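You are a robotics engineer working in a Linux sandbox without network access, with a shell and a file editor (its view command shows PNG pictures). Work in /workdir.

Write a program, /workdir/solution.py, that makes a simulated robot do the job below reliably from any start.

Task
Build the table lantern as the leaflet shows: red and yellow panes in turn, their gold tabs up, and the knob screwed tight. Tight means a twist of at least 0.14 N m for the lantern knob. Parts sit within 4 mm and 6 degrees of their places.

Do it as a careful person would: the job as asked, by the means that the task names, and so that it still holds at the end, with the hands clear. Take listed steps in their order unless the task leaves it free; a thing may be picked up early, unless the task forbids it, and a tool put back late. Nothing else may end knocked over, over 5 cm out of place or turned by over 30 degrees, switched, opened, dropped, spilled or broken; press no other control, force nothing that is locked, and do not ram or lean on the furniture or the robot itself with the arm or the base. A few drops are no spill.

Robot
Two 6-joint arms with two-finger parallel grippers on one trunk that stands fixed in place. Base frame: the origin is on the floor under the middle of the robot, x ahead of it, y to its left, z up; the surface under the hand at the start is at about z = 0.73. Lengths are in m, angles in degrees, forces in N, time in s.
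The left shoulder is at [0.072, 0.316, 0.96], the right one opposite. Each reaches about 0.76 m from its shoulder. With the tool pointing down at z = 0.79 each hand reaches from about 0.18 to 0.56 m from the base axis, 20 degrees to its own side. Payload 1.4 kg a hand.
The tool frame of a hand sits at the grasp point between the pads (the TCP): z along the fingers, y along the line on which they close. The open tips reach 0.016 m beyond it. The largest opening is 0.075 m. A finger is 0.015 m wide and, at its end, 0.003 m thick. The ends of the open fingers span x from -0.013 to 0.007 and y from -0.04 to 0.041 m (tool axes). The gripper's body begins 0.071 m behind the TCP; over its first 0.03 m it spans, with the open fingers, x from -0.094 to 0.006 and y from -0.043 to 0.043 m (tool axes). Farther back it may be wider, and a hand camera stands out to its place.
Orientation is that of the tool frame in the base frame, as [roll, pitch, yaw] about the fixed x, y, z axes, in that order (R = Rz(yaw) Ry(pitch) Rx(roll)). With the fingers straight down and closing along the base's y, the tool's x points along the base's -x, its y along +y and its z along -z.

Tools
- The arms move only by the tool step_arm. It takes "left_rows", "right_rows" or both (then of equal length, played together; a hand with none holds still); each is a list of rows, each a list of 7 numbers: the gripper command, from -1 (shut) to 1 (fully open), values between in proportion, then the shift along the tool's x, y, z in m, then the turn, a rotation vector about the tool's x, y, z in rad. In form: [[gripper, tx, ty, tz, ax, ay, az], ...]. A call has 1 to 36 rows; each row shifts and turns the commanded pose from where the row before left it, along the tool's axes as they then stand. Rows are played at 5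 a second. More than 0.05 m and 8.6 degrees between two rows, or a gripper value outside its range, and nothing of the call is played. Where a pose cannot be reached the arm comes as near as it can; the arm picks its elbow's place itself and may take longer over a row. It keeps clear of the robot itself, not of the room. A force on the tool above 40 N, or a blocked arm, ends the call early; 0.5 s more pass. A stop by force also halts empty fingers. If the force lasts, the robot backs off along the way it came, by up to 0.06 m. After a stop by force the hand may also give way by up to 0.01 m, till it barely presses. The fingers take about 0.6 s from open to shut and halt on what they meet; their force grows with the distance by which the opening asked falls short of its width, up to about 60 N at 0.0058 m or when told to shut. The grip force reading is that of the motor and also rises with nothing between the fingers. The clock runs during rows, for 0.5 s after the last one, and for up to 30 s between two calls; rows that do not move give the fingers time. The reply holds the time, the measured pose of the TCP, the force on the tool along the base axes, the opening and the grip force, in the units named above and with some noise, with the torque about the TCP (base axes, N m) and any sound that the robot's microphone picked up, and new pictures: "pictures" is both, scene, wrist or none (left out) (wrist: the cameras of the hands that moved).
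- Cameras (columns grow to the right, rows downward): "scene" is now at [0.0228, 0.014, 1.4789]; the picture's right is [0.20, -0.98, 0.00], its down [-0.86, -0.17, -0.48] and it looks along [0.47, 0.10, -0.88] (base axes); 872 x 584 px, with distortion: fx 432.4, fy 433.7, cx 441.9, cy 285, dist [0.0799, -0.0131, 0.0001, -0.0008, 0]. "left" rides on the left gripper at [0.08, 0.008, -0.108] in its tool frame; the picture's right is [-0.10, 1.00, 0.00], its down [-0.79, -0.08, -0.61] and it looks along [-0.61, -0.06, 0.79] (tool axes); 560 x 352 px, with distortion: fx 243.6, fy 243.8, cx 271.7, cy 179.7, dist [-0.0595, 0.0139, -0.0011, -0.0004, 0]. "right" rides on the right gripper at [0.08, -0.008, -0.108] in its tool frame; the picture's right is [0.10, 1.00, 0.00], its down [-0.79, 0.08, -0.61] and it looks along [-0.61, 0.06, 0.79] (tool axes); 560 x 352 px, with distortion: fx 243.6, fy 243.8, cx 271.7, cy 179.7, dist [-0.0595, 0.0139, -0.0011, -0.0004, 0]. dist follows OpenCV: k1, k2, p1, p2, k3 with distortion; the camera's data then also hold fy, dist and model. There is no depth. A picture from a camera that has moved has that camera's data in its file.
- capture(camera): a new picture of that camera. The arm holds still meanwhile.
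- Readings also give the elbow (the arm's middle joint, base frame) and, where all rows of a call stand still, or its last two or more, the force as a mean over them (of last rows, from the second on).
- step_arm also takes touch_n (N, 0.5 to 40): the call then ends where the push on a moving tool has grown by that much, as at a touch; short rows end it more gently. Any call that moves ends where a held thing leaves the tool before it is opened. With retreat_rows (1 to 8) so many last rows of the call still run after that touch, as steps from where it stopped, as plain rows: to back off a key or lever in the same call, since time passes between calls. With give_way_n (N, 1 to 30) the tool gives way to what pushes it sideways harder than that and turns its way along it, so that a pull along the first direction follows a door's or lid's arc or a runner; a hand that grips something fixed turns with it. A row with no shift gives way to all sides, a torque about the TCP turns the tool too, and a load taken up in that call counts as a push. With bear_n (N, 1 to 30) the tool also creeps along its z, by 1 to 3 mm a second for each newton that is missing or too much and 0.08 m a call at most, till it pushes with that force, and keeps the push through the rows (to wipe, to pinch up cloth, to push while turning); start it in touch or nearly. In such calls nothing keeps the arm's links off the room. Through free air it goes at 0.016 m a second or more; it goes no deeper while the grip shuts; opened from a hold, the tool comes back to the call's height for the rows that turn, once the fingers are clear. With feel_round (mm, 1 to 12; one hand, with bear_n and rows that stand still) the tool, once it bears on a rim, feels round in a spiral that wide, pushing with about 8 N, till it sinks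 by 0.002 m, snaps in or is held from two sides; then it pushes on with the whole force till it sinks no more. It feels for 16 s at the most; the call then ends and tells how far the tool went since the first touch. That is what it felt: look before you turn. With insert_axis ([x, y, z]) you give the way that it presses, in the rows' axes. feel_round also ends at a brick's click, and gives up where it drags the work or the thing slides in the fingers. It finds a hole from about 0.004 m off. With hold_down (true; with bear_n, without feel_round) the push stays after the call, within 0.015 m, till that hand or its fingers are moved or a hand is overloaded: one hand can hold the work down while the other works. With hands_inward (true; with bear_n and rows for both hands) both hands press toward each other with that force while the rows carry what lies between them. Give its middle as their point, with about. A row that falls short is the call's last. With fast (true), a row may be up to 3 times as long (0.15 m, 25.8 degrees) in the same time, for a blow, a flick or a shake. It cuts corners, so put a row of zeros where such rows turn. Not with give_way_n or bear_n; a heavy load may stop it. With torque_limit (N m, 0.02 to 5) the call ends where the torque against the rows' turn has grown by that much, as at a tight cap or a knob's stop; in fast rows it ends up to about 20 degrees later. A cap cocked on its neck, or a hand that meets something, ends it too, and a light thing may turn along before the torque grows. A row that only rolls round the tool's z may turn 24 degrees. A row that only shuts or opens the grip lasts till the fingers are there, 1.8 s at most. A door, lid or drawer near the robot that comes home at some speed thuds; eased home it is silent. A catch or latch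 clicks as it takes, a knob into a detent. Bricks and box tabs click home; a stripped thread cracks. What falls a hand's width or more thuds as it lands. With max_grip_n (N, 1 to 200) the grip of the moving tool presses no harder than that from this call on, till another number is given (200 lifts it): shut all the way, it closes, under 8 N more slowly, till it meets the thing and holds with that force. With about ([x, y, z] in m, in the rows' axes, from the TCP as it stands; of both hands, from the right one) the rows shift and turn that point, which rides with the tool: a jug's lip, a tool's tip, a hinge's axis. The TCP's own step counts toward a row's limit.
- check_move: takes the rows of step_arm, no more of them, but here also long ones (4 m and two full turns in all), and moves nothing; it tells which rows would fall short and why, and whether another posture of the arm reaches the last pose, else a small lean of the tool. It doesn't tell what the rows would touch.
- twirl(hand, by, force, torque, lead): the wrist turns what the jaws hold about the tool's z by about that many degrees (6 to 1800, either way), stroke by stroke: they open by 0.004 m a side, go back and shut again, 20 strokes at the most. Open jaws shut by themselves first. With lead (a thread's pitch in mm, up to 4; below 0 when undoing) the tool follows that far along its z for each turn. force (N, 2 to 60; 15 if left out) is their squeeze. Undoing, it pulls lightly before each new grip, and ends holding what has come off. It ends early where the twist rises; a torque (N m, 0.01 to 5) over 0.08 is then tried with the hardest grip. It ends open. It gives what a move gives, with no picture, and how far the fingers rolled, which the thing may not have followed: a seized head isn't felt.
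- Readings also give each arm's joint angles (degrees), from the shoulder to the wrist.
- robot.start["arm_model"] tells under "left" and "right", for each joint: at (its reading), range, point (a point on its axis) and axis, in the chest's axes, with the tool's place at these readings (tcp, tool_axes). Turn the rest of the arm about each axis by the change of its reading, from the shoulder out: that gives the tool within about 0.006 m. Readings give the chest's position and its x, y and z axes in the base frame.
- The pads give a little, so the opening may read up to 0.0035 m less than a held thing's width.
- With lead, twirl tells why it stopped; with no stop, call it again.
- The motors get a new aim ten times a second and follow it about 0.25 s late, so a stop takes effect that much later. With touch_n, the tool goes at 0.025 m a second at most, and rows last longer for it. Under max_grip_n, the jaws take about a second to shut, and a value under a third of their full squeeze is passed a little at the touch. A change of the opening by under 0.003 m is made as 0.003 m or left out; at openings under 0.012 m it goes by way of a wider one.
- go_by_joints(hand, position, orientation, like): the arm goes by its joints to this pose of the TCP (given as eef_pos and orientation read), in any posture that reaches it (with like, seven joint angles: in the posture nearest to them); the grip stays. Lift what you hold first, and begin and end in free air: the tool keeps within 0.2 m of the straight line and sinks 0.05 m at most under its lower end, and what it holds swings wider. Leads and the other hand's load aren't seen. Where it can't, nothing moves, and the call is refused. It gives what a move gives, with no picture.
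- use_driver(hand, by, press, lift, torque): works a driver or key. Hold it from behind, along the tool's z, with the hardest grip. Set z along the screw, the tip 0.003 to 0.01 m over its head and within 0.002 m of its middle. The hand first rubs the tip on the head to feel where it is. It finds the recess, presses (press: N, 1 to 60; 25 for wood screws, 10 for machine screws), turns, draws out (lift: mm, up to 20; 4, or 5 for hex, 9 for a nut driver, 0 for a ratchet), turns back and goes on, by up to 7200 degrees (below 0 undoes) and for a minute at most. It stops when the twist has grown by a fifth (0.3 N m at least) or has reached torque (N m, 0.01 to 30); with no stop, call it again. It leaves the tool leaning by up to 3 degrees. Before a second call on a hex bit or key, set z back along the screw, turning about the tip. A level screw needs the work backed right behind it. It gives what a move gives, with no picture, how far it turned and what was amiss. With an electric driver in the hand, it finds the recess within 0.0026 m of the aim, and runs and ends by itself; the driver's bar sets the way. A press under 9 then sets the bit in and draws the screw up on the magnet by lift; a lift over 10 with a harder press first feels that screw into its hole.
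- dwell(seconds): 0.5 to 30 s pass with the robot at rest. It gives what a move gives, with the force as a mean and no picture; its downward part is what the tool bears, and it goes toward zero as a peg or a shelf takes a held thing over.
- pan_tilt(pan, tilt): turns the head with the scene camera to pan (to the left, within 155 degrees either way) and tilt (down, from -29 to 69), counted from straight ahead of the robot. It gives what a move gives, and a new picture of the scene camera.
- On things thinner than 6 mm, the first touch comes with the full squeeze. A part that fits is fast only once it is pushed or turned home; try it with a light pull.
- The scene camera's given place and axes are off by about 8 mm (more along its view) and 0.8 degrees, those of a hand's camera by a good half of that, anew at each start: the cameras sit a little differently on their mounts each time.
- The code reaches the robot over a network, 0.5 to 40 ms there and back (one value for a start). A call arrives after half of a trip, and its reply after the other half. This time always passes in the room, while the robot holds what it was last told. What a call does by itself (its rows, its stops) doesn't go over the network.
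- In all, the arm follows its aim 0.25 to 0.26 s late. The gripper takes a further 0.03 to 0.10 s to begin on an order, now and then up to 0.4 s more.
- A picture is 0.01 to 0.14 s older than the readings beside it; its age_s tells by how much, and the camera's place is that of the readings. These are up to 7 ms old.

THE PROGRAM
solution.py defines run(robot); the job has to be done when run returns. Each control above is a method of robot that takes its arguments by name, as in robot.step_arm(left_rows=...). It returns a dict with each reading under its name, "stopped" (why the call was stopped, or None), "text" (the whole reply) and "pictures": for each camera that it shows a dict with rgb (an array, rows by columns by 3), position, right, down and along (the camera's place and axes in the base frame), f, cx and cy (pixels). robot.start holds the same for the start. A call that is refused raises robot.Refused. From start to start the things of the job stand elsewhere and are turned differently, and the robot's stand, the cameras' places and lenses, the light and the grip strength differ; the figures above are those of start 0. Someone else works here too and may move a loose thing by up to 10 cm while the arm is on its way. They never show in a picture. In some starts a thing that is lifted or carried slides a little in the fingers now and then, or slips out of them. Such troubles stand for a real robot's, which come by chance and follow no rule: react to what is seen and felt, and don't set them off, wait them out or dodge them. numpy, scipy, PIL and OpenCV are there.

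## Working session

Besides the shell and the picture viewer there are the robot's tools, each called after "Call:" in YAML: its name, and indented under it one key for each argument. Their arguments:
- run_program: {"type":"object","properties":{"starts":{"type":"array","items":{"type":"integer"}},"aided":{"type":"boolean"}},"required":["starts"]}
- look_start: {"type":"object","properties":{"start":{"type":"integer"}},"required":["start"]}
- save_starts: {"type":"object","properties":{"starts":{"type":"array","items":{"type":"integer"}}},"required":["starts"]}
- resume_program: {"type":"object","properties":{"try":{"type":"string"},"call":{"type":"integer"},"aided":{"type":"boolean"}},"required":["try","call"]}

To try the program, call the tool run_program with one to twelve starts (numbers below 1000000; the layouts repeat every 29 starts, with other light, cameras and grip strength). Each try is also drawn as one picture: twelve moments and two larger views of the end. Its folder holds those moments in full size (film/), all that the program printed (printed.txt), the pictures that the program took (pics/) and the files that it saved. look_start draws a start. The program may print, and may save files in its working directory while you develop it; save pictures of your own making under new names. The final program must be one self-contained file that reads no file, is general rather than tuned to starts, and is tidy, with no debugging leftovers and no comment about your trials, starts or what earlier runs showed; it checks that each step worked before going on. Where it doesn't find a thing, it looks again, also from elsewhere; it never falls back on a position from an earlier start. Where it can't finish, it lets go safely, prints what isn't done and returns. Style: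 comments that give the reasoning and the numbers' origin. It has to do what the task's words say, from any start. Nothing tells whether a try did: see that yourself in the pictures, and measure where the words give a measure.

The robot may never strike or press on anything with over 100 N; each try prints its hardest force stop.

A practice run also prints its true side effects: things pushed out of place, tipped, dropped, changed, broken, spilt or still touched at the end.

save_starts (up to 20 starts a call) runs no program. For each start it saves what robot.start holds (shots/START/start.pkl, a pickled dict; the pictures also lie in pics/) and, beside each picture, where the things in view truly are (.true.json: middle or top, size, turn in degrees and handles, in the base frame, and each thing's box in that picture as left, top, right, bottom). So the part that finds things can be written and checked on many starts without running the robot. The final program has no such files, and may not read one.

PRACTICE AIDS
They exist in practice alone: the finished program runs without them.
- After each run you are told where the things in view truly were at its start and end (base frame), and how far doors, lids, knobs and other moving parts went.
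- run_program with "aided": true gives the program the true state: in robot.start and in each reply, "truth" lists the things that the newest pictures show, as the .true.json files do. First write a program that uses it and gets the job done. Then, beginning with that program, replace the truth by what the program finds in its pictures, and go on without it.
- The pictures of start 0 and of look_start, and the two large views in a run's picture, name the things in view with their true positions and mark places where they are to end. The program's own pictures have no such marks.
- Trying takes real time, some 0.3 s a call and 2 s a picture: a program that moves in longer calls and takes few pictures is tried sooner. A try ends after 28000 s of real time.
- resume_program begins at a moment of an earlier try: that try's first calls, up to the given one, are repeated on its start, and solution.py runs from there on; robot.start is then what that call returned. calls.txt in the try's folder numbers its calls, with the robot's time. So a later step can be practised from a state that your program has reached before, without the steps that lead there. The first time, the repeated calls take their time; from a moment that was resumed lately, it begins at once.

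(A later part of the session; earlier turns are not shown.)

```bash
cd /workdir && cat src/d_view.py src/e_kin.py src/f_belief.py
```

```text
# ---------------------------------------------------------------- pictures

class View:
    """One picture, with its lens and the edge maps that shapes are matched against."""

    BINS = 8                # edge directions told apart in the coarse search

    def __init__(self, picture):
        self.rgb = picture['rgb'].astype(np.float32) / 255
        self.height, self.width = self.rgb.shape[:2]
        self.focal = np.array([picture['f'], picture.get('fy', picture['f'])])
        self.centre = np.array([picture['cx'], picture['cy']])
        self.dist = np.asarray(picture.get('dist', np.zeros(5)), float)
        axes = np.c_[picture['right'], picture['down'], picture['along']]
        self.read = pose(picture['position'], Rotation.from_matrix(axes).as_matrix())
        # Edges are located in the picture as it is, but their strength counts against the
        # brightness around them, so that dark wood in shadow weighs like a lit table.
        self.smooth = cv2.GaussianBlur(self.rgb, (0, 0), 0.6)
        self.level = np.sqrt(cv2.GaussianBlur(self.rgb.max(axis=2), (0, 0), 2.0) + 0.05)
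        self.maps = {}

    def project(self, points):
        """Pixels of points given in the camera's frame."""
        x, y = np.moveaxis(points[..., :2] / np.maximum(points[..., 2:], 0.01), -1, 0)
        k1, k2, p1, p2, k3 = self.dist
        r2 = np.minimum(x * x + y * y, 3.0)     # the lens formula holds only inside the picture
        radial = 1 + r2 * (k1 + r2 * (k2 + r2 * k3))
        u = x * radial + 2 * p1 * x * y + p2 * (r2 + 2 * x * x)
        v = y * radial + 2 * p2 * x * y + p1 * (r2 + 2 * y * y)
        return np.stack([u, v], axis=-1) * self.focal + self.centre

    def rays(self, pixels):
        """Lines of sight (z = 1) of pixels."""
        matrix = np.array([[self.focal[0], 0, self.centre[0]], [0, self.focal[1], self.centre[1]], [0, 0, 1]])
        flat = cv2.undistortPoints(np.asarray(pixels, float).reshape(-1, 1, 2), matrix, self.dist)[:, 0]
        return np.c_[flat, np.ones(len(flat))]

    def inside(self, pixels, margin=3):
        return ((pixels > margin) & (pixels < [self.width - 1 - margin, self.height - 1 - margin])).all(axis=-1)

    @staticmethod
    def sample(image, pixels):
        """Image values at a table (rows x columns x 2) of pixels."""
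        return cv2.remap(image, pixels.astype(np.float32), None, cv2.INTER_LINEAR, borderMode=cv2.BORDER_REPLICATE)

    def edge_map(self, reach):
        """For each direction, how well an edge runs within about `reach` pixels of each pixel."""
        if reach not in self.maps:
            gx, gy = (cv2.Sobel(self.smooth, cv2.CV_32F, *order, scale=1 / 8) for order in ((1, 0), (0, 1)))
            xx, xy, yy = ((a * b).sum(axis=2) / self.level ** 2 for a, b in ((gx, gx), (gx, gy), (gy, gy)))
            layers = []
            for angle in np.arange(self.BINS) * np.pi / self.BINS:
                c, s = np.cos(angle), np.sin(angle)
                across = np.maximum(c * c * xx + 2 * c * s * xy + s * s * yy, 0)
                layer = (across / (xx + yy + 1e-6)) ** 3 * across / (across + 0.08 ** 2)
                if reach > 1:
                    disc = cv2.getStructuringElement(cv2.MORPH_ELLIPSE, (reach | 1, reach | 1))
                    layer = cv2.dilate(layer.astype(np.float32), disc)
                layer = cv2.GaussianBlur(layer.astype(np.float32), (0, 0), 0.6 * reach)
                # Clutter has edges everywhere; taking off part of the local mean keeps it from attracting.
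                layer -= 0.5 * cv2.GaussianBlur(layer, (0, 0), 2 * reach + 3)
                layer[[0, -1]] = layer[:, [0, -1]] = 0
                layers.append(layer)
            self.maps[reach] = np.array(layers)
        return self.maps[reach]

    def edge_score(self, pixels, normals, reach):
        """Edge-map values at the pixels, for edges with these normals."""
        layer = np.rint(np.arctan2(normals[..., 1], normals[..., 0]) * self.BINS / np.pi).astype(int) % self.BINS
        column = np.clip(pixels[..., 0] + 0.5, 0, self.width - 1).astype(int)
        row = np.clip(pixels[..., 1] + 0.5, 0, self.height - 1).astype(int)
        return self.edge_map(reach)[layer, row, column]

    def nearest_edges(self, pixels, normals, reach):
        """Along each normal: the distance to the likeliest edge, its weight (0: none) and its way to the light."""
        step = 0.5
        steps = np.arange(-reach - 1.5, reach + 1.51, step)
        along = normals[:, ::-1] * [1, -1]
        line = pixels[:, None] + steps[None, :, None] * normals[:, None]
        profile = sum(self.sample(self.smooth, line + t * along[:, None]) for t in (-1, 0, 1)) / 3
        change = profile[:, 2:] - profile[:, :-2]
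        slope = np.linalg.norm(change, axis=2) / self.sample(self.level, pixels[:, None])
        before, middle, after = slope[:, :-2], slope[:, 1:-1], slope[:, 2:]
        steps = steps[2:-2]
        merit = middle * ((middle >= before) & (middle > after)) * np.exp(-0.5 * (steps / (0.6 * reach)) ** 2)
        best = (np.arange(len(pixels)), merit.argmax(axis=1))
        bend = np.minimum(before[best] - 2 * middle[best] + after[best], -1e-9)
        distance = steps[best[1]] + step * np.clip(0.5 * (before[best] - after[best]) / bend, -0.5, 0.5)
        # Grain alone gives slopes up to about 0.02.
        weight = np.clip((middle[best] - 0.02) / 0.08, 0, 1) * (merit[best] > 0)
        return distance, weight, unit(change[:, 1:-1][best] + 1e-9).sum(axis=1) / np.sqrt(3)


def visible_edges(view, shape, T, hiders):
    """The edge points of a shape at T (camera frame) that show: points, tangents in its own frame.

    hiders lists (shape, pose in the camera frame, margin) of all else that may be in the way.
    """
    eye = inv(T)[:3, 3]
    points, tangents = shape.edges(eye)
    seen = apply(T, points)
    keep = (seen[:, 2] > 0.03) & view.inside(view.project(seen))
    points, tangents = points[keep], tangents[keep]
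    for other, place, margin in [(shape, T, -0.3 * MM)] + hiders:
        back = inv(place)
        keep = ~other.hides(apply(back @ T, points), back[:3, 3], margin)
        points, tangents = points[keep], tangents[keep]
    return points, tangents


def edge_pixels(view, T, points, tangents):
    """Pixels, picture normals and foreshortening (pixels per edge point) of edge points."""
    pixels = view.project(apply(T, points))
    along = view.project(apply(T, points + 0.1 * Shape.SPACING * tangents)) - pixels
    length = np.linalg.norm(along, axis=1) + 1e-9
    return pixels, along[:, ::-1] * [1, -1] / length[:, None], 10 * length




# ---------------------------------------------------------------- kinematics

class Linkage:
    """One arm in closed form. Joints: swing, shoulder, elbow, wrist pitch, wrist yaw, roll.

    The three middle joints bend in one upright plane and are counted from straight up;
    the lengths and ranges are those of robot.start['arm_model'].
    """

    SHOULDER, UPPER, FORE, CRANK, WRIST = 0.02, 0.264, 0.245, 0.06, 0.074
    TCP = np.array([0.044, 0, 0.166])       # from the wrist's centre, in the tool's axes
    LOW = np.array([-140, -88, 14, -88, -88, -118]) * DEG       # the elbow is stretched at 14
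    HIGH = np.array([140, 118, 175, 88, 88, 118]) * DEG

    def __init__(self, start, side):
        points = np.array(start['arm_model'][side]['point']) + start['chest position']
        self.base = np.array([*points[0, :2], points[1, 2]])

    def frames(self, q):
        """Tool pose, and a point on and the axis of each joint, for joint angles (... x 6)."""
        swing, shoulder, elbow, pitch, yaw, roll = np.moveaxis(q, -1, 0)
        out = np.stack([np.cos(swing), np.sin(swing), 0 * swing], axis=-1)
        across = np.cross(Z, out)

        def leaning(angle):
            return np.sin(angle)[..., None] * out + np.cos(angle)[..., None] * Z

        bend = shoulder + elbow + pitch
        points = [self.base + 0 * out, self.base + self.SHOULDER * out]
        points.append(points[-1] + self.UPPER * leaning(shoulder))
        points.append(points[-1] + self.FORE * leaning(shoulder + elbow) + self.CRANK * leaning(shoulder + elbow - np.pi / 2))
        points += 2 * [points[-1] + self.WRIST * leaning(bend)]
        hinge = leaning(bend + np.pi / 2)
        z = np.cos(yaw)[..., None] * leaning(bend) - np.sin(yaw)[..., None] * across
        x = np.cos(roll)[..., None] * hinge + np.sin(roll)[..., None] * np.cross(z, hinge)
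        T = np.zeros(q.shape[:-1] + (4, 4))
        T[..., :3, :3] = np.stack([x, np.cross(z, x), z], axis=-1)
        T[..., :3, 3] = points[-1] + T[..., :3, :3] @ self.TCP
        T[..., 3, 3] = 1
        return T, np.stack(points, axis=-2), np.stack([Z + 0 * out, across, across, across, hinge, z], axis=-2)

    def tool(self, q):
        return self.frames(q)[0]

    def joints(self, T):
        """Joint angles for tool poses (... x 4 x 4); out of reach, the elbow comes out below its range."""
        centre = T[..., :3, 3] - T[..., :3, :3] @ self.TCP - self.base
        swing = np.arctan2(centre[..., 1], centre[..., 0])
        c, s = np.cos(swing)[..., None], np.sin(swing)[..., None]
        out, across = c * T[..., 0, :3] + s * T[..., 1, :3], c * T[..., 1, :3] - s * T[..., 0, :3]
        bend = np.arctan2(out[..., 2], T[..., 2, 2]) % (2 * np.pi)
        reach = np.hypot(centre[..., 0], centre[..., 1]) - self.SHOULDER - self.WRIST * np.sin(bend)
        rise = centre[..., 2] - self.WRIST * np.cos(bend)
        fore = np.hypot(self.FORE, self.CRANK)
        cosine = (reach ** 2 + rise ** 2 - self.UPPER ** 2 - fore ** 2) / (2 * self.UPPER * fore)
        knee = np.arccos(np.clip(cosine, -1, 1)) - np.maximum(cosine - 1, 0)
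        shoulder = np.arctan2(reach, rise) - np.arctan2(fore * np.sin(knee), self.UPPER + fore * np.cos(knee))
        elbow = knee + np.arctan2(self.CRANK, self.FORE)
        return np.stack([swing, shoulder, elbow, bend - shoulder - elbow,
                         -np.arcsin(np.clip(across[..., 2], -1, 1)), np.arctan2(across[..., 0], across[..., 1])], axis=-1)

    def room(self, q):
        """The least angle left to the end of any joint's range; the elbow's stretch counts a third."""
        low = (q - self.LOW) * [1, 1, 1 / 3, 1, 1, 1]
        return np.minimum(low, self.HIGH - q).min(axis=-1)


def grasp(place, facing, pitch):
    """Tool pose at a place: the fingers point down, then swing up by pitch toward the heading `facing`."""
    return pose(place, rot(facing * Z) @ rot((np.pi - pitch) * Y))


# ---------------------------------------------------------------- what is known, and how well

FIXED = np.zeros((6, 6))


class Belief:
    """One Kalman filter over the errors of all things, cameras and arms.

    The readings are off by up to 6 degrees and the fits are about a millimetre wide, so every
    picture serves both to place the things in it and to calibrate the arm that took it.
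    """

    SIZE = 220

    def __init__(self):
        self.cover = np.zeros((self.SIZE, self.SIZE))
        self.members = []

    def enrol(self, member, cover):
        start = self.members[-1].block.stop if self.members else 0
        member.block = slice(start, start + len(cover))
        self.members.append(member)
        self.loosen(member.block, cover)

    def loosen(self, block, cover):
        self.cover[block, block] += cover

    def recast(self, block, jacobian):
        """Makes a block's errors a linear function of all present errors."""
        self.cover[block] = jacobian @ self.cover
        self.cover[:, block] = self.cover @ jacobian.T

    def learn(self, jacobian, surprise, noise):
        shared = self.cover @ jacobian.T
        gain = np.linalg.solve(jacobian @ shared + noise, shared.T).T
        self.cover -= gain @ shared.T
        self.cover = (self.cover + self.cover.T) / 2
        for member in self.members:
            member.correct(gain[member.block] @ surprise)


class Thing:
    """A part, a holder or a camera, posed in its parent: the room (None), another thing or an arm."""

    def __init__(self, belief, name, shape=None, parent=None, T=EYE, cover=FIXED):
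        self.belief, self.name, self.shape, self.parent, self.T = belief, name, shape, parent, T
        self.slip = FIXED       # how it may be found shifted without warning
        self.lost = False
        belief.enrol(self, cover)

    def put(self, parent, T, cover, slip=FIXED):
        """Gives it a new pose that owes nothing to the old one."""
        self.parent, self.T, self.slip, self.lost = parent, T, slip, False
        self.belief.recast(self.block, np.zeros((6, Belief.SIZE)))
        self.belief.loosen(self.block, cover)

    def pass_to(self, parent, cover, slip):
        """Gives it a new parent where it stands; cover is what the change may do to its pose."""
        T = self.world()
        self.belief.recast(self.block, adjoint(inv(T)) @ (self.jacobian() - parent.jacobian()))
        self.belief.loosen(self.block, cover)
        self.parent, self.T, self.slip = parent, inv(parent.world()) @ T, slip

    def world(self):
        return self.parent.world() @ self.T if self.parent else self.T

    def jacobian(self):
        """Its motion in the room's axes for each error in the filter."""
        J = self.parent.jacobian() if self.parent else np.zeros((6, Belief.SIZE))
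        J[:, self.block] = adjoint(self.world())
        return J

    def correct(self, step):
        self.T = nudge(self.T, step)


def edge_slopes(view, T, points, normals):
    """How far each edge point moves across its edge, in pixels, for each small step of the pose."""
    seen = apply(T, points)
    pixels = view.project(seen)
    slope = np.stack([((view.project(seen + 1e-5 * axis) - pixels) * normals).sum(axis=1) for axis in T[:3, :3].T], axis=1) / 1e-5
    return np.c_[slope, np.cross(points, slope)]


class Fit:
    """The pose of a shape in a picture, found near a forecast T whose covariance is `cover`."""

    def __init__(self, view, shape, T, cover, hiders):
        self.view, self.forecast = view, T
        self.cover = cover + doubt(0.05, 0.02)
        self.step, self.information = np.zeros(6), np.zeros((6, 6))
        self.share = self.length = 0.0
        points, tangents = visible_edges(view, shape, T, hiders)
        if len(points) < 15:
            return
        _, normals, lengths = edge_pixels(view, T, points, tangents)
        slopes = edge_slopes(view, T, points, normals)
        blur = np.percentile(np.sqrt(((slopes @ self.cover) * slopes).sum(axis=1)), 90)
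        if blur > 1.2:
            self.search(points, normals, lengths, blur)
            points, tangents = visible_edges(view, shape, self.pose(), hiders)
        if len(points) >= 15:
            self.refine(points, tangents)

    def pose(self):
        return nudge(self.forecast, self.step)

    def search(self, points, normals, lengths, blur):
        """Breeds random poses toward the best overlap with ever sharper edge maps."""
        random = np.random.default_rng(0)
        chosen = np.argsort(random.random(len(points)) / np.minimum(lengths, 2.5))[:240]
        points, normals = points[chosen], normals[chosen]
        root = np.linalg.cholesky(self.cover)
        draws = random.normal(size=(int(min(400 * blur, 5000)), 6))
        draws[0] = 0
        for reach, kept in [(9, 100), (9, 60), (5, 40), (5, 30), (3, 30), (3, 20), (1, 20), (1, 10)]:
            if reach > 1.5 * blur + 1.5:
                continue
            steps = draws @ root.T
            turned = points @ Rotation.from_rotvec(steps[:, 3:]).as_matrix().transpose(0, 2, 1)
            pixels = self.view.project(apply(self.forecast, turned + steps[:, None, :3]).astype(np.float32))
            score = self.view.edge_score(pixels, normals[None], reach).mean(axis=1) - 0.003 * (draws ** 2).sum(axis=1)
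            best = draws[np.argsort(-score)[:kept]]
            a, b, c = best[random.integers(kept, size=(3, 500))]
            draws = np.vstack([best, a + 0.6 * (b - c)])
        self.step = root @ draws[0]

    def refine(self, points, tangents):
        """Draws each edge point to the nearest edge in the picture, by robust least squares.

        Blur and gloss shift all edges toward the dark by up to half a pixel. That shift is fitted
        too, for on a slender part it would pass for several millimetres of distance.
        """
        prior, bias = np.linalg.inv(self.cover), 0.0
        for reach in (3, 2.5, 2, 2, 1.5, 1.5):
            T = self.pose()
            pixels, normals, lengths = edge_pixels(self.view, T, points, tangents)
            distance, strength, lighter = self.view.nearest_edges(pixels, normals, reach)
            slopes = edge_slopes(self.view, T, points, normals)
            lengths = np.minimum(lengths, 2.5)
            # Neighbouring points err alike, so each 2.5 pixels of edge count with an error of 1 pixel.
            miss = distance - bias * lighter
            weight = strength * lengths / 2.5 / (1 + (4 * miss / reach) ** 2)
            to_bias = weight * lighter / (weight @ lighter ** 2 + 1 / 0.4 ** 2)
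            weighted = slopes.T * weight - np.outer(slopes.T @ (weight * lighter), to_bias)
            self.information = weighted @ slopes
            change = np.linalg.solve(self.information + prior, weighted @ distance - prior @ self.step)
            self.step, bias = self.step + change, to_bias @ (distance - slopes @ change)
        self.bias = bias
        self.length = lengths.sum()
        self.share = lengths[(np.abs(miss) < 0.7) & (strength > 0.2)].sum() / self.length

    def reading(self):
        """What the picture alone says: the step from the forecast, and its covariance."""
        faint = 1e-4 * np.linalg.inv(self.cover)
        noise = np.linalg.inv(self.information + faint)
        step = self.step + noise @ np.linalg.solve(self.cover, self.step)
        # Shading and small errors of the shapes leave this much, however many edges there are.
        return step, noise + doubt(0.3, 0.12)
```

```bash
cd /workdir && cat src/g_arm.py src/h_cell.py
```

```text
# ---------------------------------------------------------------- the arms

def read_pose(reply, side):
    turn = Rotation.from_euler('xyz', reply[side + '_orientation'], degrees=True)
    return pose(reply[side + '_eef_pos'], turn.as_matrix())


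class Arm:
    """An arm as it truly stands, given its readings and the errors learnt so far."""

    # Errors of the six joints, in degrees: prior mean and spread, from fits of pictures to readings.
    # The rows multiply: 1, the gravity torque (N m), its sign, the last direction of travel, and 1
    # again for a rest that holds only while the posture changes little.
    ERRORS = np.array([[0, 0, 0, 1.5, 0, 0], [0, .047, .02, .35, .6, 0], [0, 0, 0, .1, .1, 0],
                       [-.15, -.045, 0, -.03, -.06, -.07], [0, 0, 0, 0, 0, 0]]) * DEG
    SPREADS = np.array([[.7, .7, .7, 2.2, 2.2, 2.2], [0, .03, .04, .2, .4, 0], [0, 0, 0, .1, .1, .05],
                        [.05, .04, .03, .04, .05, .06], [.08, .08, .08, .12, .15, .15]]) * DEG
    MASSES = [0, 1.3, 0.9, 0.45, 0.4, 0.7]      # kg, carried beyond each joint
    STIFFNESS = np.array([80, 80, 80, 14, 10, 10])      # N m / rad, from pressing on the table
    LINKS = [link_shape(264, 38, 38), link_shape(252, 35, 70), link_shape(74, 35, 70)]
    WRIST = wrist_shape()

    def __init__(self, belief, start, side):
        self.belief, self.side = belief, side
        self.linkage = Linkage(start, side)
        self.base = Thing(belief, 'base', T=pose(self.linkage.base + mm(5, 0, 0), -0.6 * DEG * Y), cover=doubt([6, 4, 4], [.4, .6, .3]))
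        self.errors = self.ERRORS.copy()
        belief.enrol(self, np.diag(self.SPREADS.ravel() ** 2))
        self.command = read_pose(start, side)
        self.q = self.linkage.joints(self.command)
        self.gap, self.grip, self.force = start[side + '_finger_gap'], 1.0, np.zeros(3)
        self.travel, self.weight = np.zeros(6), 0.0
        # How far the command has to lead a joint that moves backward or forward; refined in use.
        self.lead = np.array([[-.3, -.6, -.75, -.4, -.45, -.4], [.3, .6, .3, .4, .45, .4]]) * DEG
        self.mount = inv(self.command) @ View(start['pictures'][side]).read
        self.camera = Thing(belief, side, parent=self, T=self.mount, cover=doubt([3, 2.5, 4.5], 0.35))

    def factors(self, q, travel):
        T, points, axes = self.linkage.frames(q)
        ends = np.concatenate([points[..., 1:, :], T[..., None, :3, 3]], axis=-2)
        moments = (points + ends) / 2 * np.c_[self.MASSES]
        beyond = np.cumsum(moments[..., ::-1, :], axis=-2)[..., ::-1, :] - points * np.c_[np.cumsum(self.MASSES[::-1])[::-1]]
        torque = (np.cross(beyond, -9.81 * Z) * axes).sum(axis=-1)
        return np.stack(np.broadcast_arrays(1.0, torque, np.tanh(torque / 0.05), travel, 1.0), axis=-2)

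    def bent(self, q, travel=None):
        """True joint angles for read ones."""
        return q + (self.factors(q, self.travel if travel is None else travel) * self.errors).sum(axis=-2)

    def sag(self, q):
        """The joints' give under each newton that hangs from the tool, with the sign that makes up for it."""
        T, points, axes = self.linkage.frames(q)
        return np.cross(axes, T[:3, 3] - points)[:, 2] / self.STIFFNESS

    def shift(self):
        return self.base.T @ pose(-self.linkage.base)

    def world(self, q=None):
        return self.shift() @ self.linkage.tool(self.bent(self.q if q is None else q))

    def joints_for(self, T, travel=None):
        """The readings at which the tool is truly at T (... x 4 x 4)."""
        q = true = self.linkage.joints(inv(self.shift()) @ T)
        for _ in range(2):
            q = q + true - self.bent(q, travel)
        return q

    def jacobian(self):
        _, points, axes = self.linkage.frames(self.bent(self.q))
        twists = adjoint(self.shift()) @ np.c_[np.cross(points, axes), axes].T
        J = self.base.jacobian()
        J[:, self.block] = np.hstack([twists * factor for factor in self.factors(self.q, self.travel)])
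        return J

    def correct(self, step):
        self.errors += step.reshape(self.errors.shape)

    def moved(self, path):
        """Takes note of joint readings passed on the way, the last being the present one."""
        change = np.linalg.norm(path[-1] - self.q)
        for q in path:
            self.travel = np.clip(self.travel + (q - self.q) / (0.25 * DEG), -1, 1)
            self.q = q
        kept, rest = np.exp(-change / (40 * DEG)), slice(self.block.stop - 6, self.block.stop)
        self.errors[-1] *= kept
        self.belief.cover[rest] *= kept
        self.belief.cover[:, rest] *= kept
        self.belief.loosen(rest, np.diag(self.SPREADS[-1] ** 2) * (1 - kept ** 2))

    def bodies(self, q=None, gap=None):
        """(shape, pose in the room) of the jaws, the wrist and the three links."""
        T, points, axes = self.linkage.frames(self.bent(self.q if q is None else q))
        places = [T, T]
        for a, b in zip(points[1:4], points[2:5]):
            places.append(pose(a, np.c_[np.cross(axes[1], unit(b - a)), axes[1], unit(b - a)]))
        shapes = [jaw_shape(round((self.gap if gap is None else gap) / MM)), self.WRIST] + self.LINKS
        return [(shape, self.shift() @ place) for shape, place in zip(shapes, places)]


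# ---------------------------------------------------------------- moving and looking

class Trouble(Exception):
    """A step did not go as planned; the caller looks again and retries or gives up."""


class Cell:
    """The robot, the things before it, and what is known of both."""

    # Folded over its own base, an arm hides nothing from the head and keeps off the furniture beside it.
    PARK = np.array([45, -40, 115, 80, 0, 0]) * DEG

    TRUNK = trunk_shape()

    def __init__(self, robot):
        self.robot = robot
        self.belief = Belief()
        self.arms = self.left, self.right = [Arm(self.belief, robot.start, side) for side in ('left', 'right')]
        self.head = Thing(self.belief, 'scene')
        self.things = []

    def other(self, arm):
        return self.arms[arm is self.left]

    def held(self, arm):
        return next((thing for thing in self.things if thing.parent is arm), None)

    # ------------------------------------------------------------ looking

    def hiders(self, camera, thing):
        """All that may stand between a camera and a thing, in the camera's frame."""
        back = inv(camera.world())
        hiders = [(other.shape, back @ other.world(), 0) for other in self.things if other is not thing and not other.lost]
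        for arm in self.arms:
            own = camera.parent is arm
            hiders += [(shape, back @ T, 0.7 * MM if own else 4 * MM) for shape, T in arm.bodies()[:1 if own else None]]
        return hiders

    def forecast(self, camera, thing):
        """A thing's pose in a camera's frame, and how that pose depends on the filter's errors."""
        T = thing.world()
        return inv(camera.world()) @ T, adjoint(inv(T)) @ (thing.jacobian() - camera.jacobian())

    def match(self, view, camera, thing):
        """Fits a thing in a picture and learns from it. True: found; False: not there; None: not in view."""
        T, jacobian = self.forecast(camera, thing)
        cover, hiders = jacobian @ self.belief.cover @ jacobian.T, self.hiders(camera, thing)
        fit = Fit(view, thing.shape, T, cover, hiders)
        if fit.length < 60:
            return None
        if thing.slip.any() and fit.share < 0.85:
            other = Fit(view, thing.shape, T, cover + thing.slip, hiders)
            if other.share > max(fit.share + 0.06, 0.55):
                fit = other
                self.belief.loosen(thing.block, thing.slip)
        self.fit = fit
        if fit.share < NEEDED.get(thing.name, 0.53):
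            return False
        self.belief.learn(jacobian, *fit.reading())
        return True

    def picture(self, camera):
        view = View(self.robot.capture(camera=camera.name)['pictures'][camera.name])
        arm = camera.parent
        if arm:
            arm.moved([arm.linkage.joints(view.read @ inv(arm.mount))])
        return view

    def look(self, camera, things):
        """Takes a picture and matches these things in it, in this order."""
        view = self.picture(camera)
        return {thing: self.match(view, camera, thing) for thing in things if not thing.lost}

    def see_fingers(self, arm, view):
        """The fingers' outline in the hand's picture tells where the camera sits on its mount."""
        T = inv(arm.camera.T)
        jacobian = np.zeros((6, Belief.SIZE))
        jacobian[:, arm.camera.block] = -adjoint(arm.camera.T)
        fit = Fit(view, jaw_shape(round(arm.gap / MM)), T, jacobian @ self.belief.cover @ jacobian.T, [])
        self.fit = fit
        if fit.share > 0.45:
            self.belief.learn(jacobian, *fit.reading())

    def turn_head(self, pan, tilt):
        view = View(self.robot.pan_tilt(pan=pan, tilt=tilt)['pictures']['scene'])
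        self.head.put(None, view.read, doubt([5, 5, 8], 0.7))
        return view

    # ------------------------------------------------------------ moving

    def note(self, arm, reply, path=()):
        for each in self.arms:
            q = each.linkage.joints(read_pose(reply, each.side))
            each.moved([*path[:-1], q] if each is arm and not reply['stopped'] else [q])
            each.gap, each.force = reply[each.side + '_finger_gap'], np.array(reply[each.side + '_contact_force'])
        if reply['stopped']:
            arm.command = read_pose(reply, arm.side)
        return reply

    def play(self, arm, aims, path=(), **options):
        """Commands joint angles, one set to a row. Returns the reply of the last call."""
        for first in range(0, len(aims), 36):
            rows = []
            for T in arm.linkage.tool(np.array(aims[first:first + 36])):
                rows.append([float(arm.grip), *step_between(arm.command, T).tolist()])
                arm.command = T
            reply = self.note(arm, self.robot.step_arm(**{arm.side + '_rows': rows}, **options), path[first:first + 36])
            if reply['stopped']:
                break
        return reply

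    def follow(self, arm, path, **options):
        """Leads the joints along a list of readings, each by as much as friction and load hold it back.

        A joint that is to stay is aimed at the middle of its friction, where it does not creep.
        """
        anchor, aims, run = arm.q, [], np.zeros(6)
        for q in path:
            step = np.where(np.abs(q - anchor) > 0.07 * DEG, q - anchor, 0)
            run = np.where(step * run < 0, 0, run) + step
            anchor = anchor + step
            lead = np.where(run > 0, arm.lead[1], np.where(run < 0, arm.lead[0], arm.lead.mean(axis=0)))
            aims.append(np.clip(anchor + lead + arm.weight * arm.sag(q), Linkage.LOW, Linkage.HIGH))
        reply = self.play(arm, aims + aims[-1:], path + path[-1:], **options)
        if reply['stopped']:
            raise Trouble(reply['stopped'])
        return anchor - arm.q, run

    def adapt(self, arm, short, run):
        """Learns from how far the joints fell short after a move through free air."""
        sliding = np.abs(run) > 1.0 * DEG
        if self.held(arm):
            sag = arm.sag(arm.q) * sliding
            extra = sag @ short / (sag @ sag + (0.25 * DEG) ** 2)
            arm.weight, short = arm.weight + extra, short - extra * sag
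        for way, moved in enumerate([run < 0, run > 0]):
            arm.lead[way] += 0.2 * np.clip(short, -0.4 * DEG, 0.4 * DEG) * (moved & sliding)

    def line(self, arm, T, pace=10 * MM, free=True, **options):
        """Moves the tool straight to a true pose, by `pace` a row; not free: it may bear on something."""
        start = arm.world()
        way = gap_between(start, T)
        count = int(max(np.linalg.norm(way[:3]) / pace, np.linalg.norm(way[3:]) / (3 * DEG))) + 1
        poses = np.array([pose(start[:3, 3] + share * way[:3], rot(share * way[3:]) @ start[:3, :3])
                          for share in np.arange(count + 1) / count])
        path = arm.joints_for(poses)
        travel = np.where(np.abs(path[-1] - arm.q) > 0.1 * DEG, np.sign(path[-1] - path[-2]), arm.travel)
        outcome = self.follow(arm, list(arm.joints_for(poses[1:], travel)), **options)
        if free:
            self.adapt(arm, *outcome)

    def settle(self, arm, T, points, tolerance):
        """Corrects until points that ride on the tool stand where pose T would put them, mainly sideways.

        A joint that is moved comes to rest some 0.15 degrees off at random, so each correction
        uses only those joints that gain more than they spoil.
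        """
        weights = np.array([1, 1, 0.3])
        extra = np.zeros(6)
        for attempt in range(13):
            now = apply(arm.world(), points)
            miss = ((apply(T, points) - now) * weights).ravel()
            if np.abs(miss).max() < tolerance * (1 + 0.08 * attempt) or attempt == 12:
                return np.abs(miss).max()
            _, pivots, axes = arm.linkage.frames(arm.q)
            levers = (np.cross(axes[:, None], now - pivots[:, None]) * weights).reshape(6, -1).T
            options = []
            for used in itertools.product([0, 1], repeat=6):
                A = levers * used
                step = np.linalg.solve(A.T @ A + 0.06 ** 2 * len(points) * np.eye(6), A.T @ miss)
                options.append((np.sum((miss - A @ step) ** 2) + np.sum((0.1 * DEG * A) ** 2) + 0.06 ** 2 * len(points) * step @ step, step))
            step = min(options[1:], key=lambda option: option[0])[1]
            sense = np.sign(step)
            play = arm.bent(arm.q) - arm.bent(arm.q, np.where(sense, sense, arm.travel))
            before, wanted = arm.q, step + play + sense * 0.07 * DEG * (np.abs(step + play) < 0.07 * DEG)
            self.follow(arm, [before + wanted + extra * (extra * sense > 0)])
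            # A joint that stuck is asked for more the next time.
            extra = np.where(np.abs(arm.q - before) < 0.3 * np.abs(wanted), extra * (extra * sense > 0) + 0.15 * DEG * sense, 0)

    def relax(self, arm):
        """Takes the strain off the joints where they stand."""
        self.follow(arm, [arm.q])

    def set_jaws(self, arm, opening, **options):
        arm.grip = np.clip(2 * opening / 0.075 - 1, -1, 1)
        reply = self.play(arm, [arm.linkage.joints(arm.command)] * 3, **options)
        if reply['stopped']:
            raise Trouble(reply['stopped'])

    def sync(self, arm):
        """Makes the robot's commanded pose the present one, which rows then count from."""
        T = arm.linkage.tool(arm.q)
        angles = Rotation.from_matrix(T[:3, :3]).as_euler('xyz', degrees=True)
        self.note(arm, self.robot.go_by_joints(hand=arm.side, position=T[:3, 3].tolist(), orientation=angles.tolist()))
        arm.command = T

    # ------------------------------------------------------------ finding a way

    def obstacles(self, arm, skip=()):
        """Points on all that this arm must not touch."""
        bodies = [(thing.shape, thing.world()) for thing in self.things if not (thing.lost or thing.parent is arm or thing in skip)]
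        bodies += self.other(arm).bodies() + [(self.TRUNK, EYE)]
        return np.vstack([apply(T, shape.skin) for shape, T in bodies])

    def clearance(self, arm, q, points, gap=None, load=None):
        """Distance of the arm and its load (shape, pose in the hand) from the points and the table, up to 40 mm."""
        bodies = arm.bodies(q, gap)
        if load:
            bodies.append((load[0], bodies[0][1] @ load[1]))
        least = 40 * MM
        for shape, T in bodies:
            corners = apply(T, shape.corners)
            low, high = corners.min(axis=0), corners.max(axis=0)
            least = min(least, low[2] - TABLE)
            near = points[((points > low - least) & (points < high + least)).all(axis=1)]
            if len(near):
                least = min(least, shape.distance(apply(inv(T), near)).min())
        return least

    @staticmethod
    def between(arm, a, b):
        """Readings from a to b, at most 25 mm and 5 degrees apart at the tool."""
        T = arm.linkage.tool(np.linspace(a, b, 21))
        turns = Rotation.from_matrix(T[1:, :3, :3] @ T[:-1, :3, :3].transpose(0, 2, 1)).magnitude()
        count = 20 * max(np.linalg.norm(np.diff(T[:, :3, 3], axis=0), axis=1).max() / (25 * MM), turns.max() / (5 * DEG))
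        return list(np.linspace(a, b, int(count) + 2)[1:])

    def route(self, arm, goal):
        """Readings that lead to the goal clear of everything: straight in the joints, or by raised poses."""
        thing = self.held(arm)
        load, points = thing and (thing.shape, thing.T), self.obstacles(arm)
        ends = [arm.q, goal]
        margin = [self.clearance(arm, q, points, load=load) - 2 * MM for q in ends]
        places = [arm.world(q) for q in ends]

        def free(a, b):
            # The open-loop error is up to 15 mm; near the ends the way may be as tight as they are.
            for q in self.between(arm, a, b):
                here = arm.world(q)[:3, 3]
                needed = min(22 * MM, *(m + 0.1 * np.linalg.norm(here - T[:3, 3]) for m, T in zip(margin, places)))
                if self.clearance(arm, q, points, load=load) < needed:
                    return False
            return True

        random = np.random.default_rng(0)
        trees = [[[q]] for q in ends]
        for attempt in range(300):
            side = attempt % 2
            chain = trees[side][-1]
            for other in sorted(trees[1 - side], key=len)[:4]:
                if free(chain[-1], other[-1]):
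                    stops = (other + chain[::-1]) if side else (chain + other[::-1])
                    return [q for a, b in zip(stops, stops[1:]) for q in self.between(arm, a, b) + [b]]
            for _ in range(30):
                side = (attempt + 1) % 2
                chain = trees[side][random.integers(len(trees[side]))]
                T = arm.world(chain[-1])
                wild = min(1, attempt / 12)
                T = pose(T[:3, 3] + random.uniform(0.02, 0.1) * Z + wild * random.normal(0, 0.04, 3) - wild * 0.02 * X,
                         rot(wild * random.normal(0, 0.15, 3)) @ T[:3, :3])
                q = arm.joints_for(T)
                if arm.linkage.room(q) > 2 * DEG and T[2, 3] < 1.2 and free(chain[-1], q):
                    trees[side].append(chain + [q])
                    break
        raise Trouble('no free way for the %s arm' % arm.side)

    def travel(self, arm, T):
        q = arm.joints_for(T)
        if arm.linkage.room(q) < 0:
            raise Trouble('out of reach of the %s arm' % arm.side)
        self.adapt(arm, *self.follow(arm, self.route(arm, q)))

    def park(self, arm):
        q = self.PARK * [np.sign(arm.linkage.base[1]), 1, 1, 1, 1, 1]
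        if np.abs(arm.q - q).max() > 3 * DEG:
            self.follow(arm, self.route(arm, q))
```

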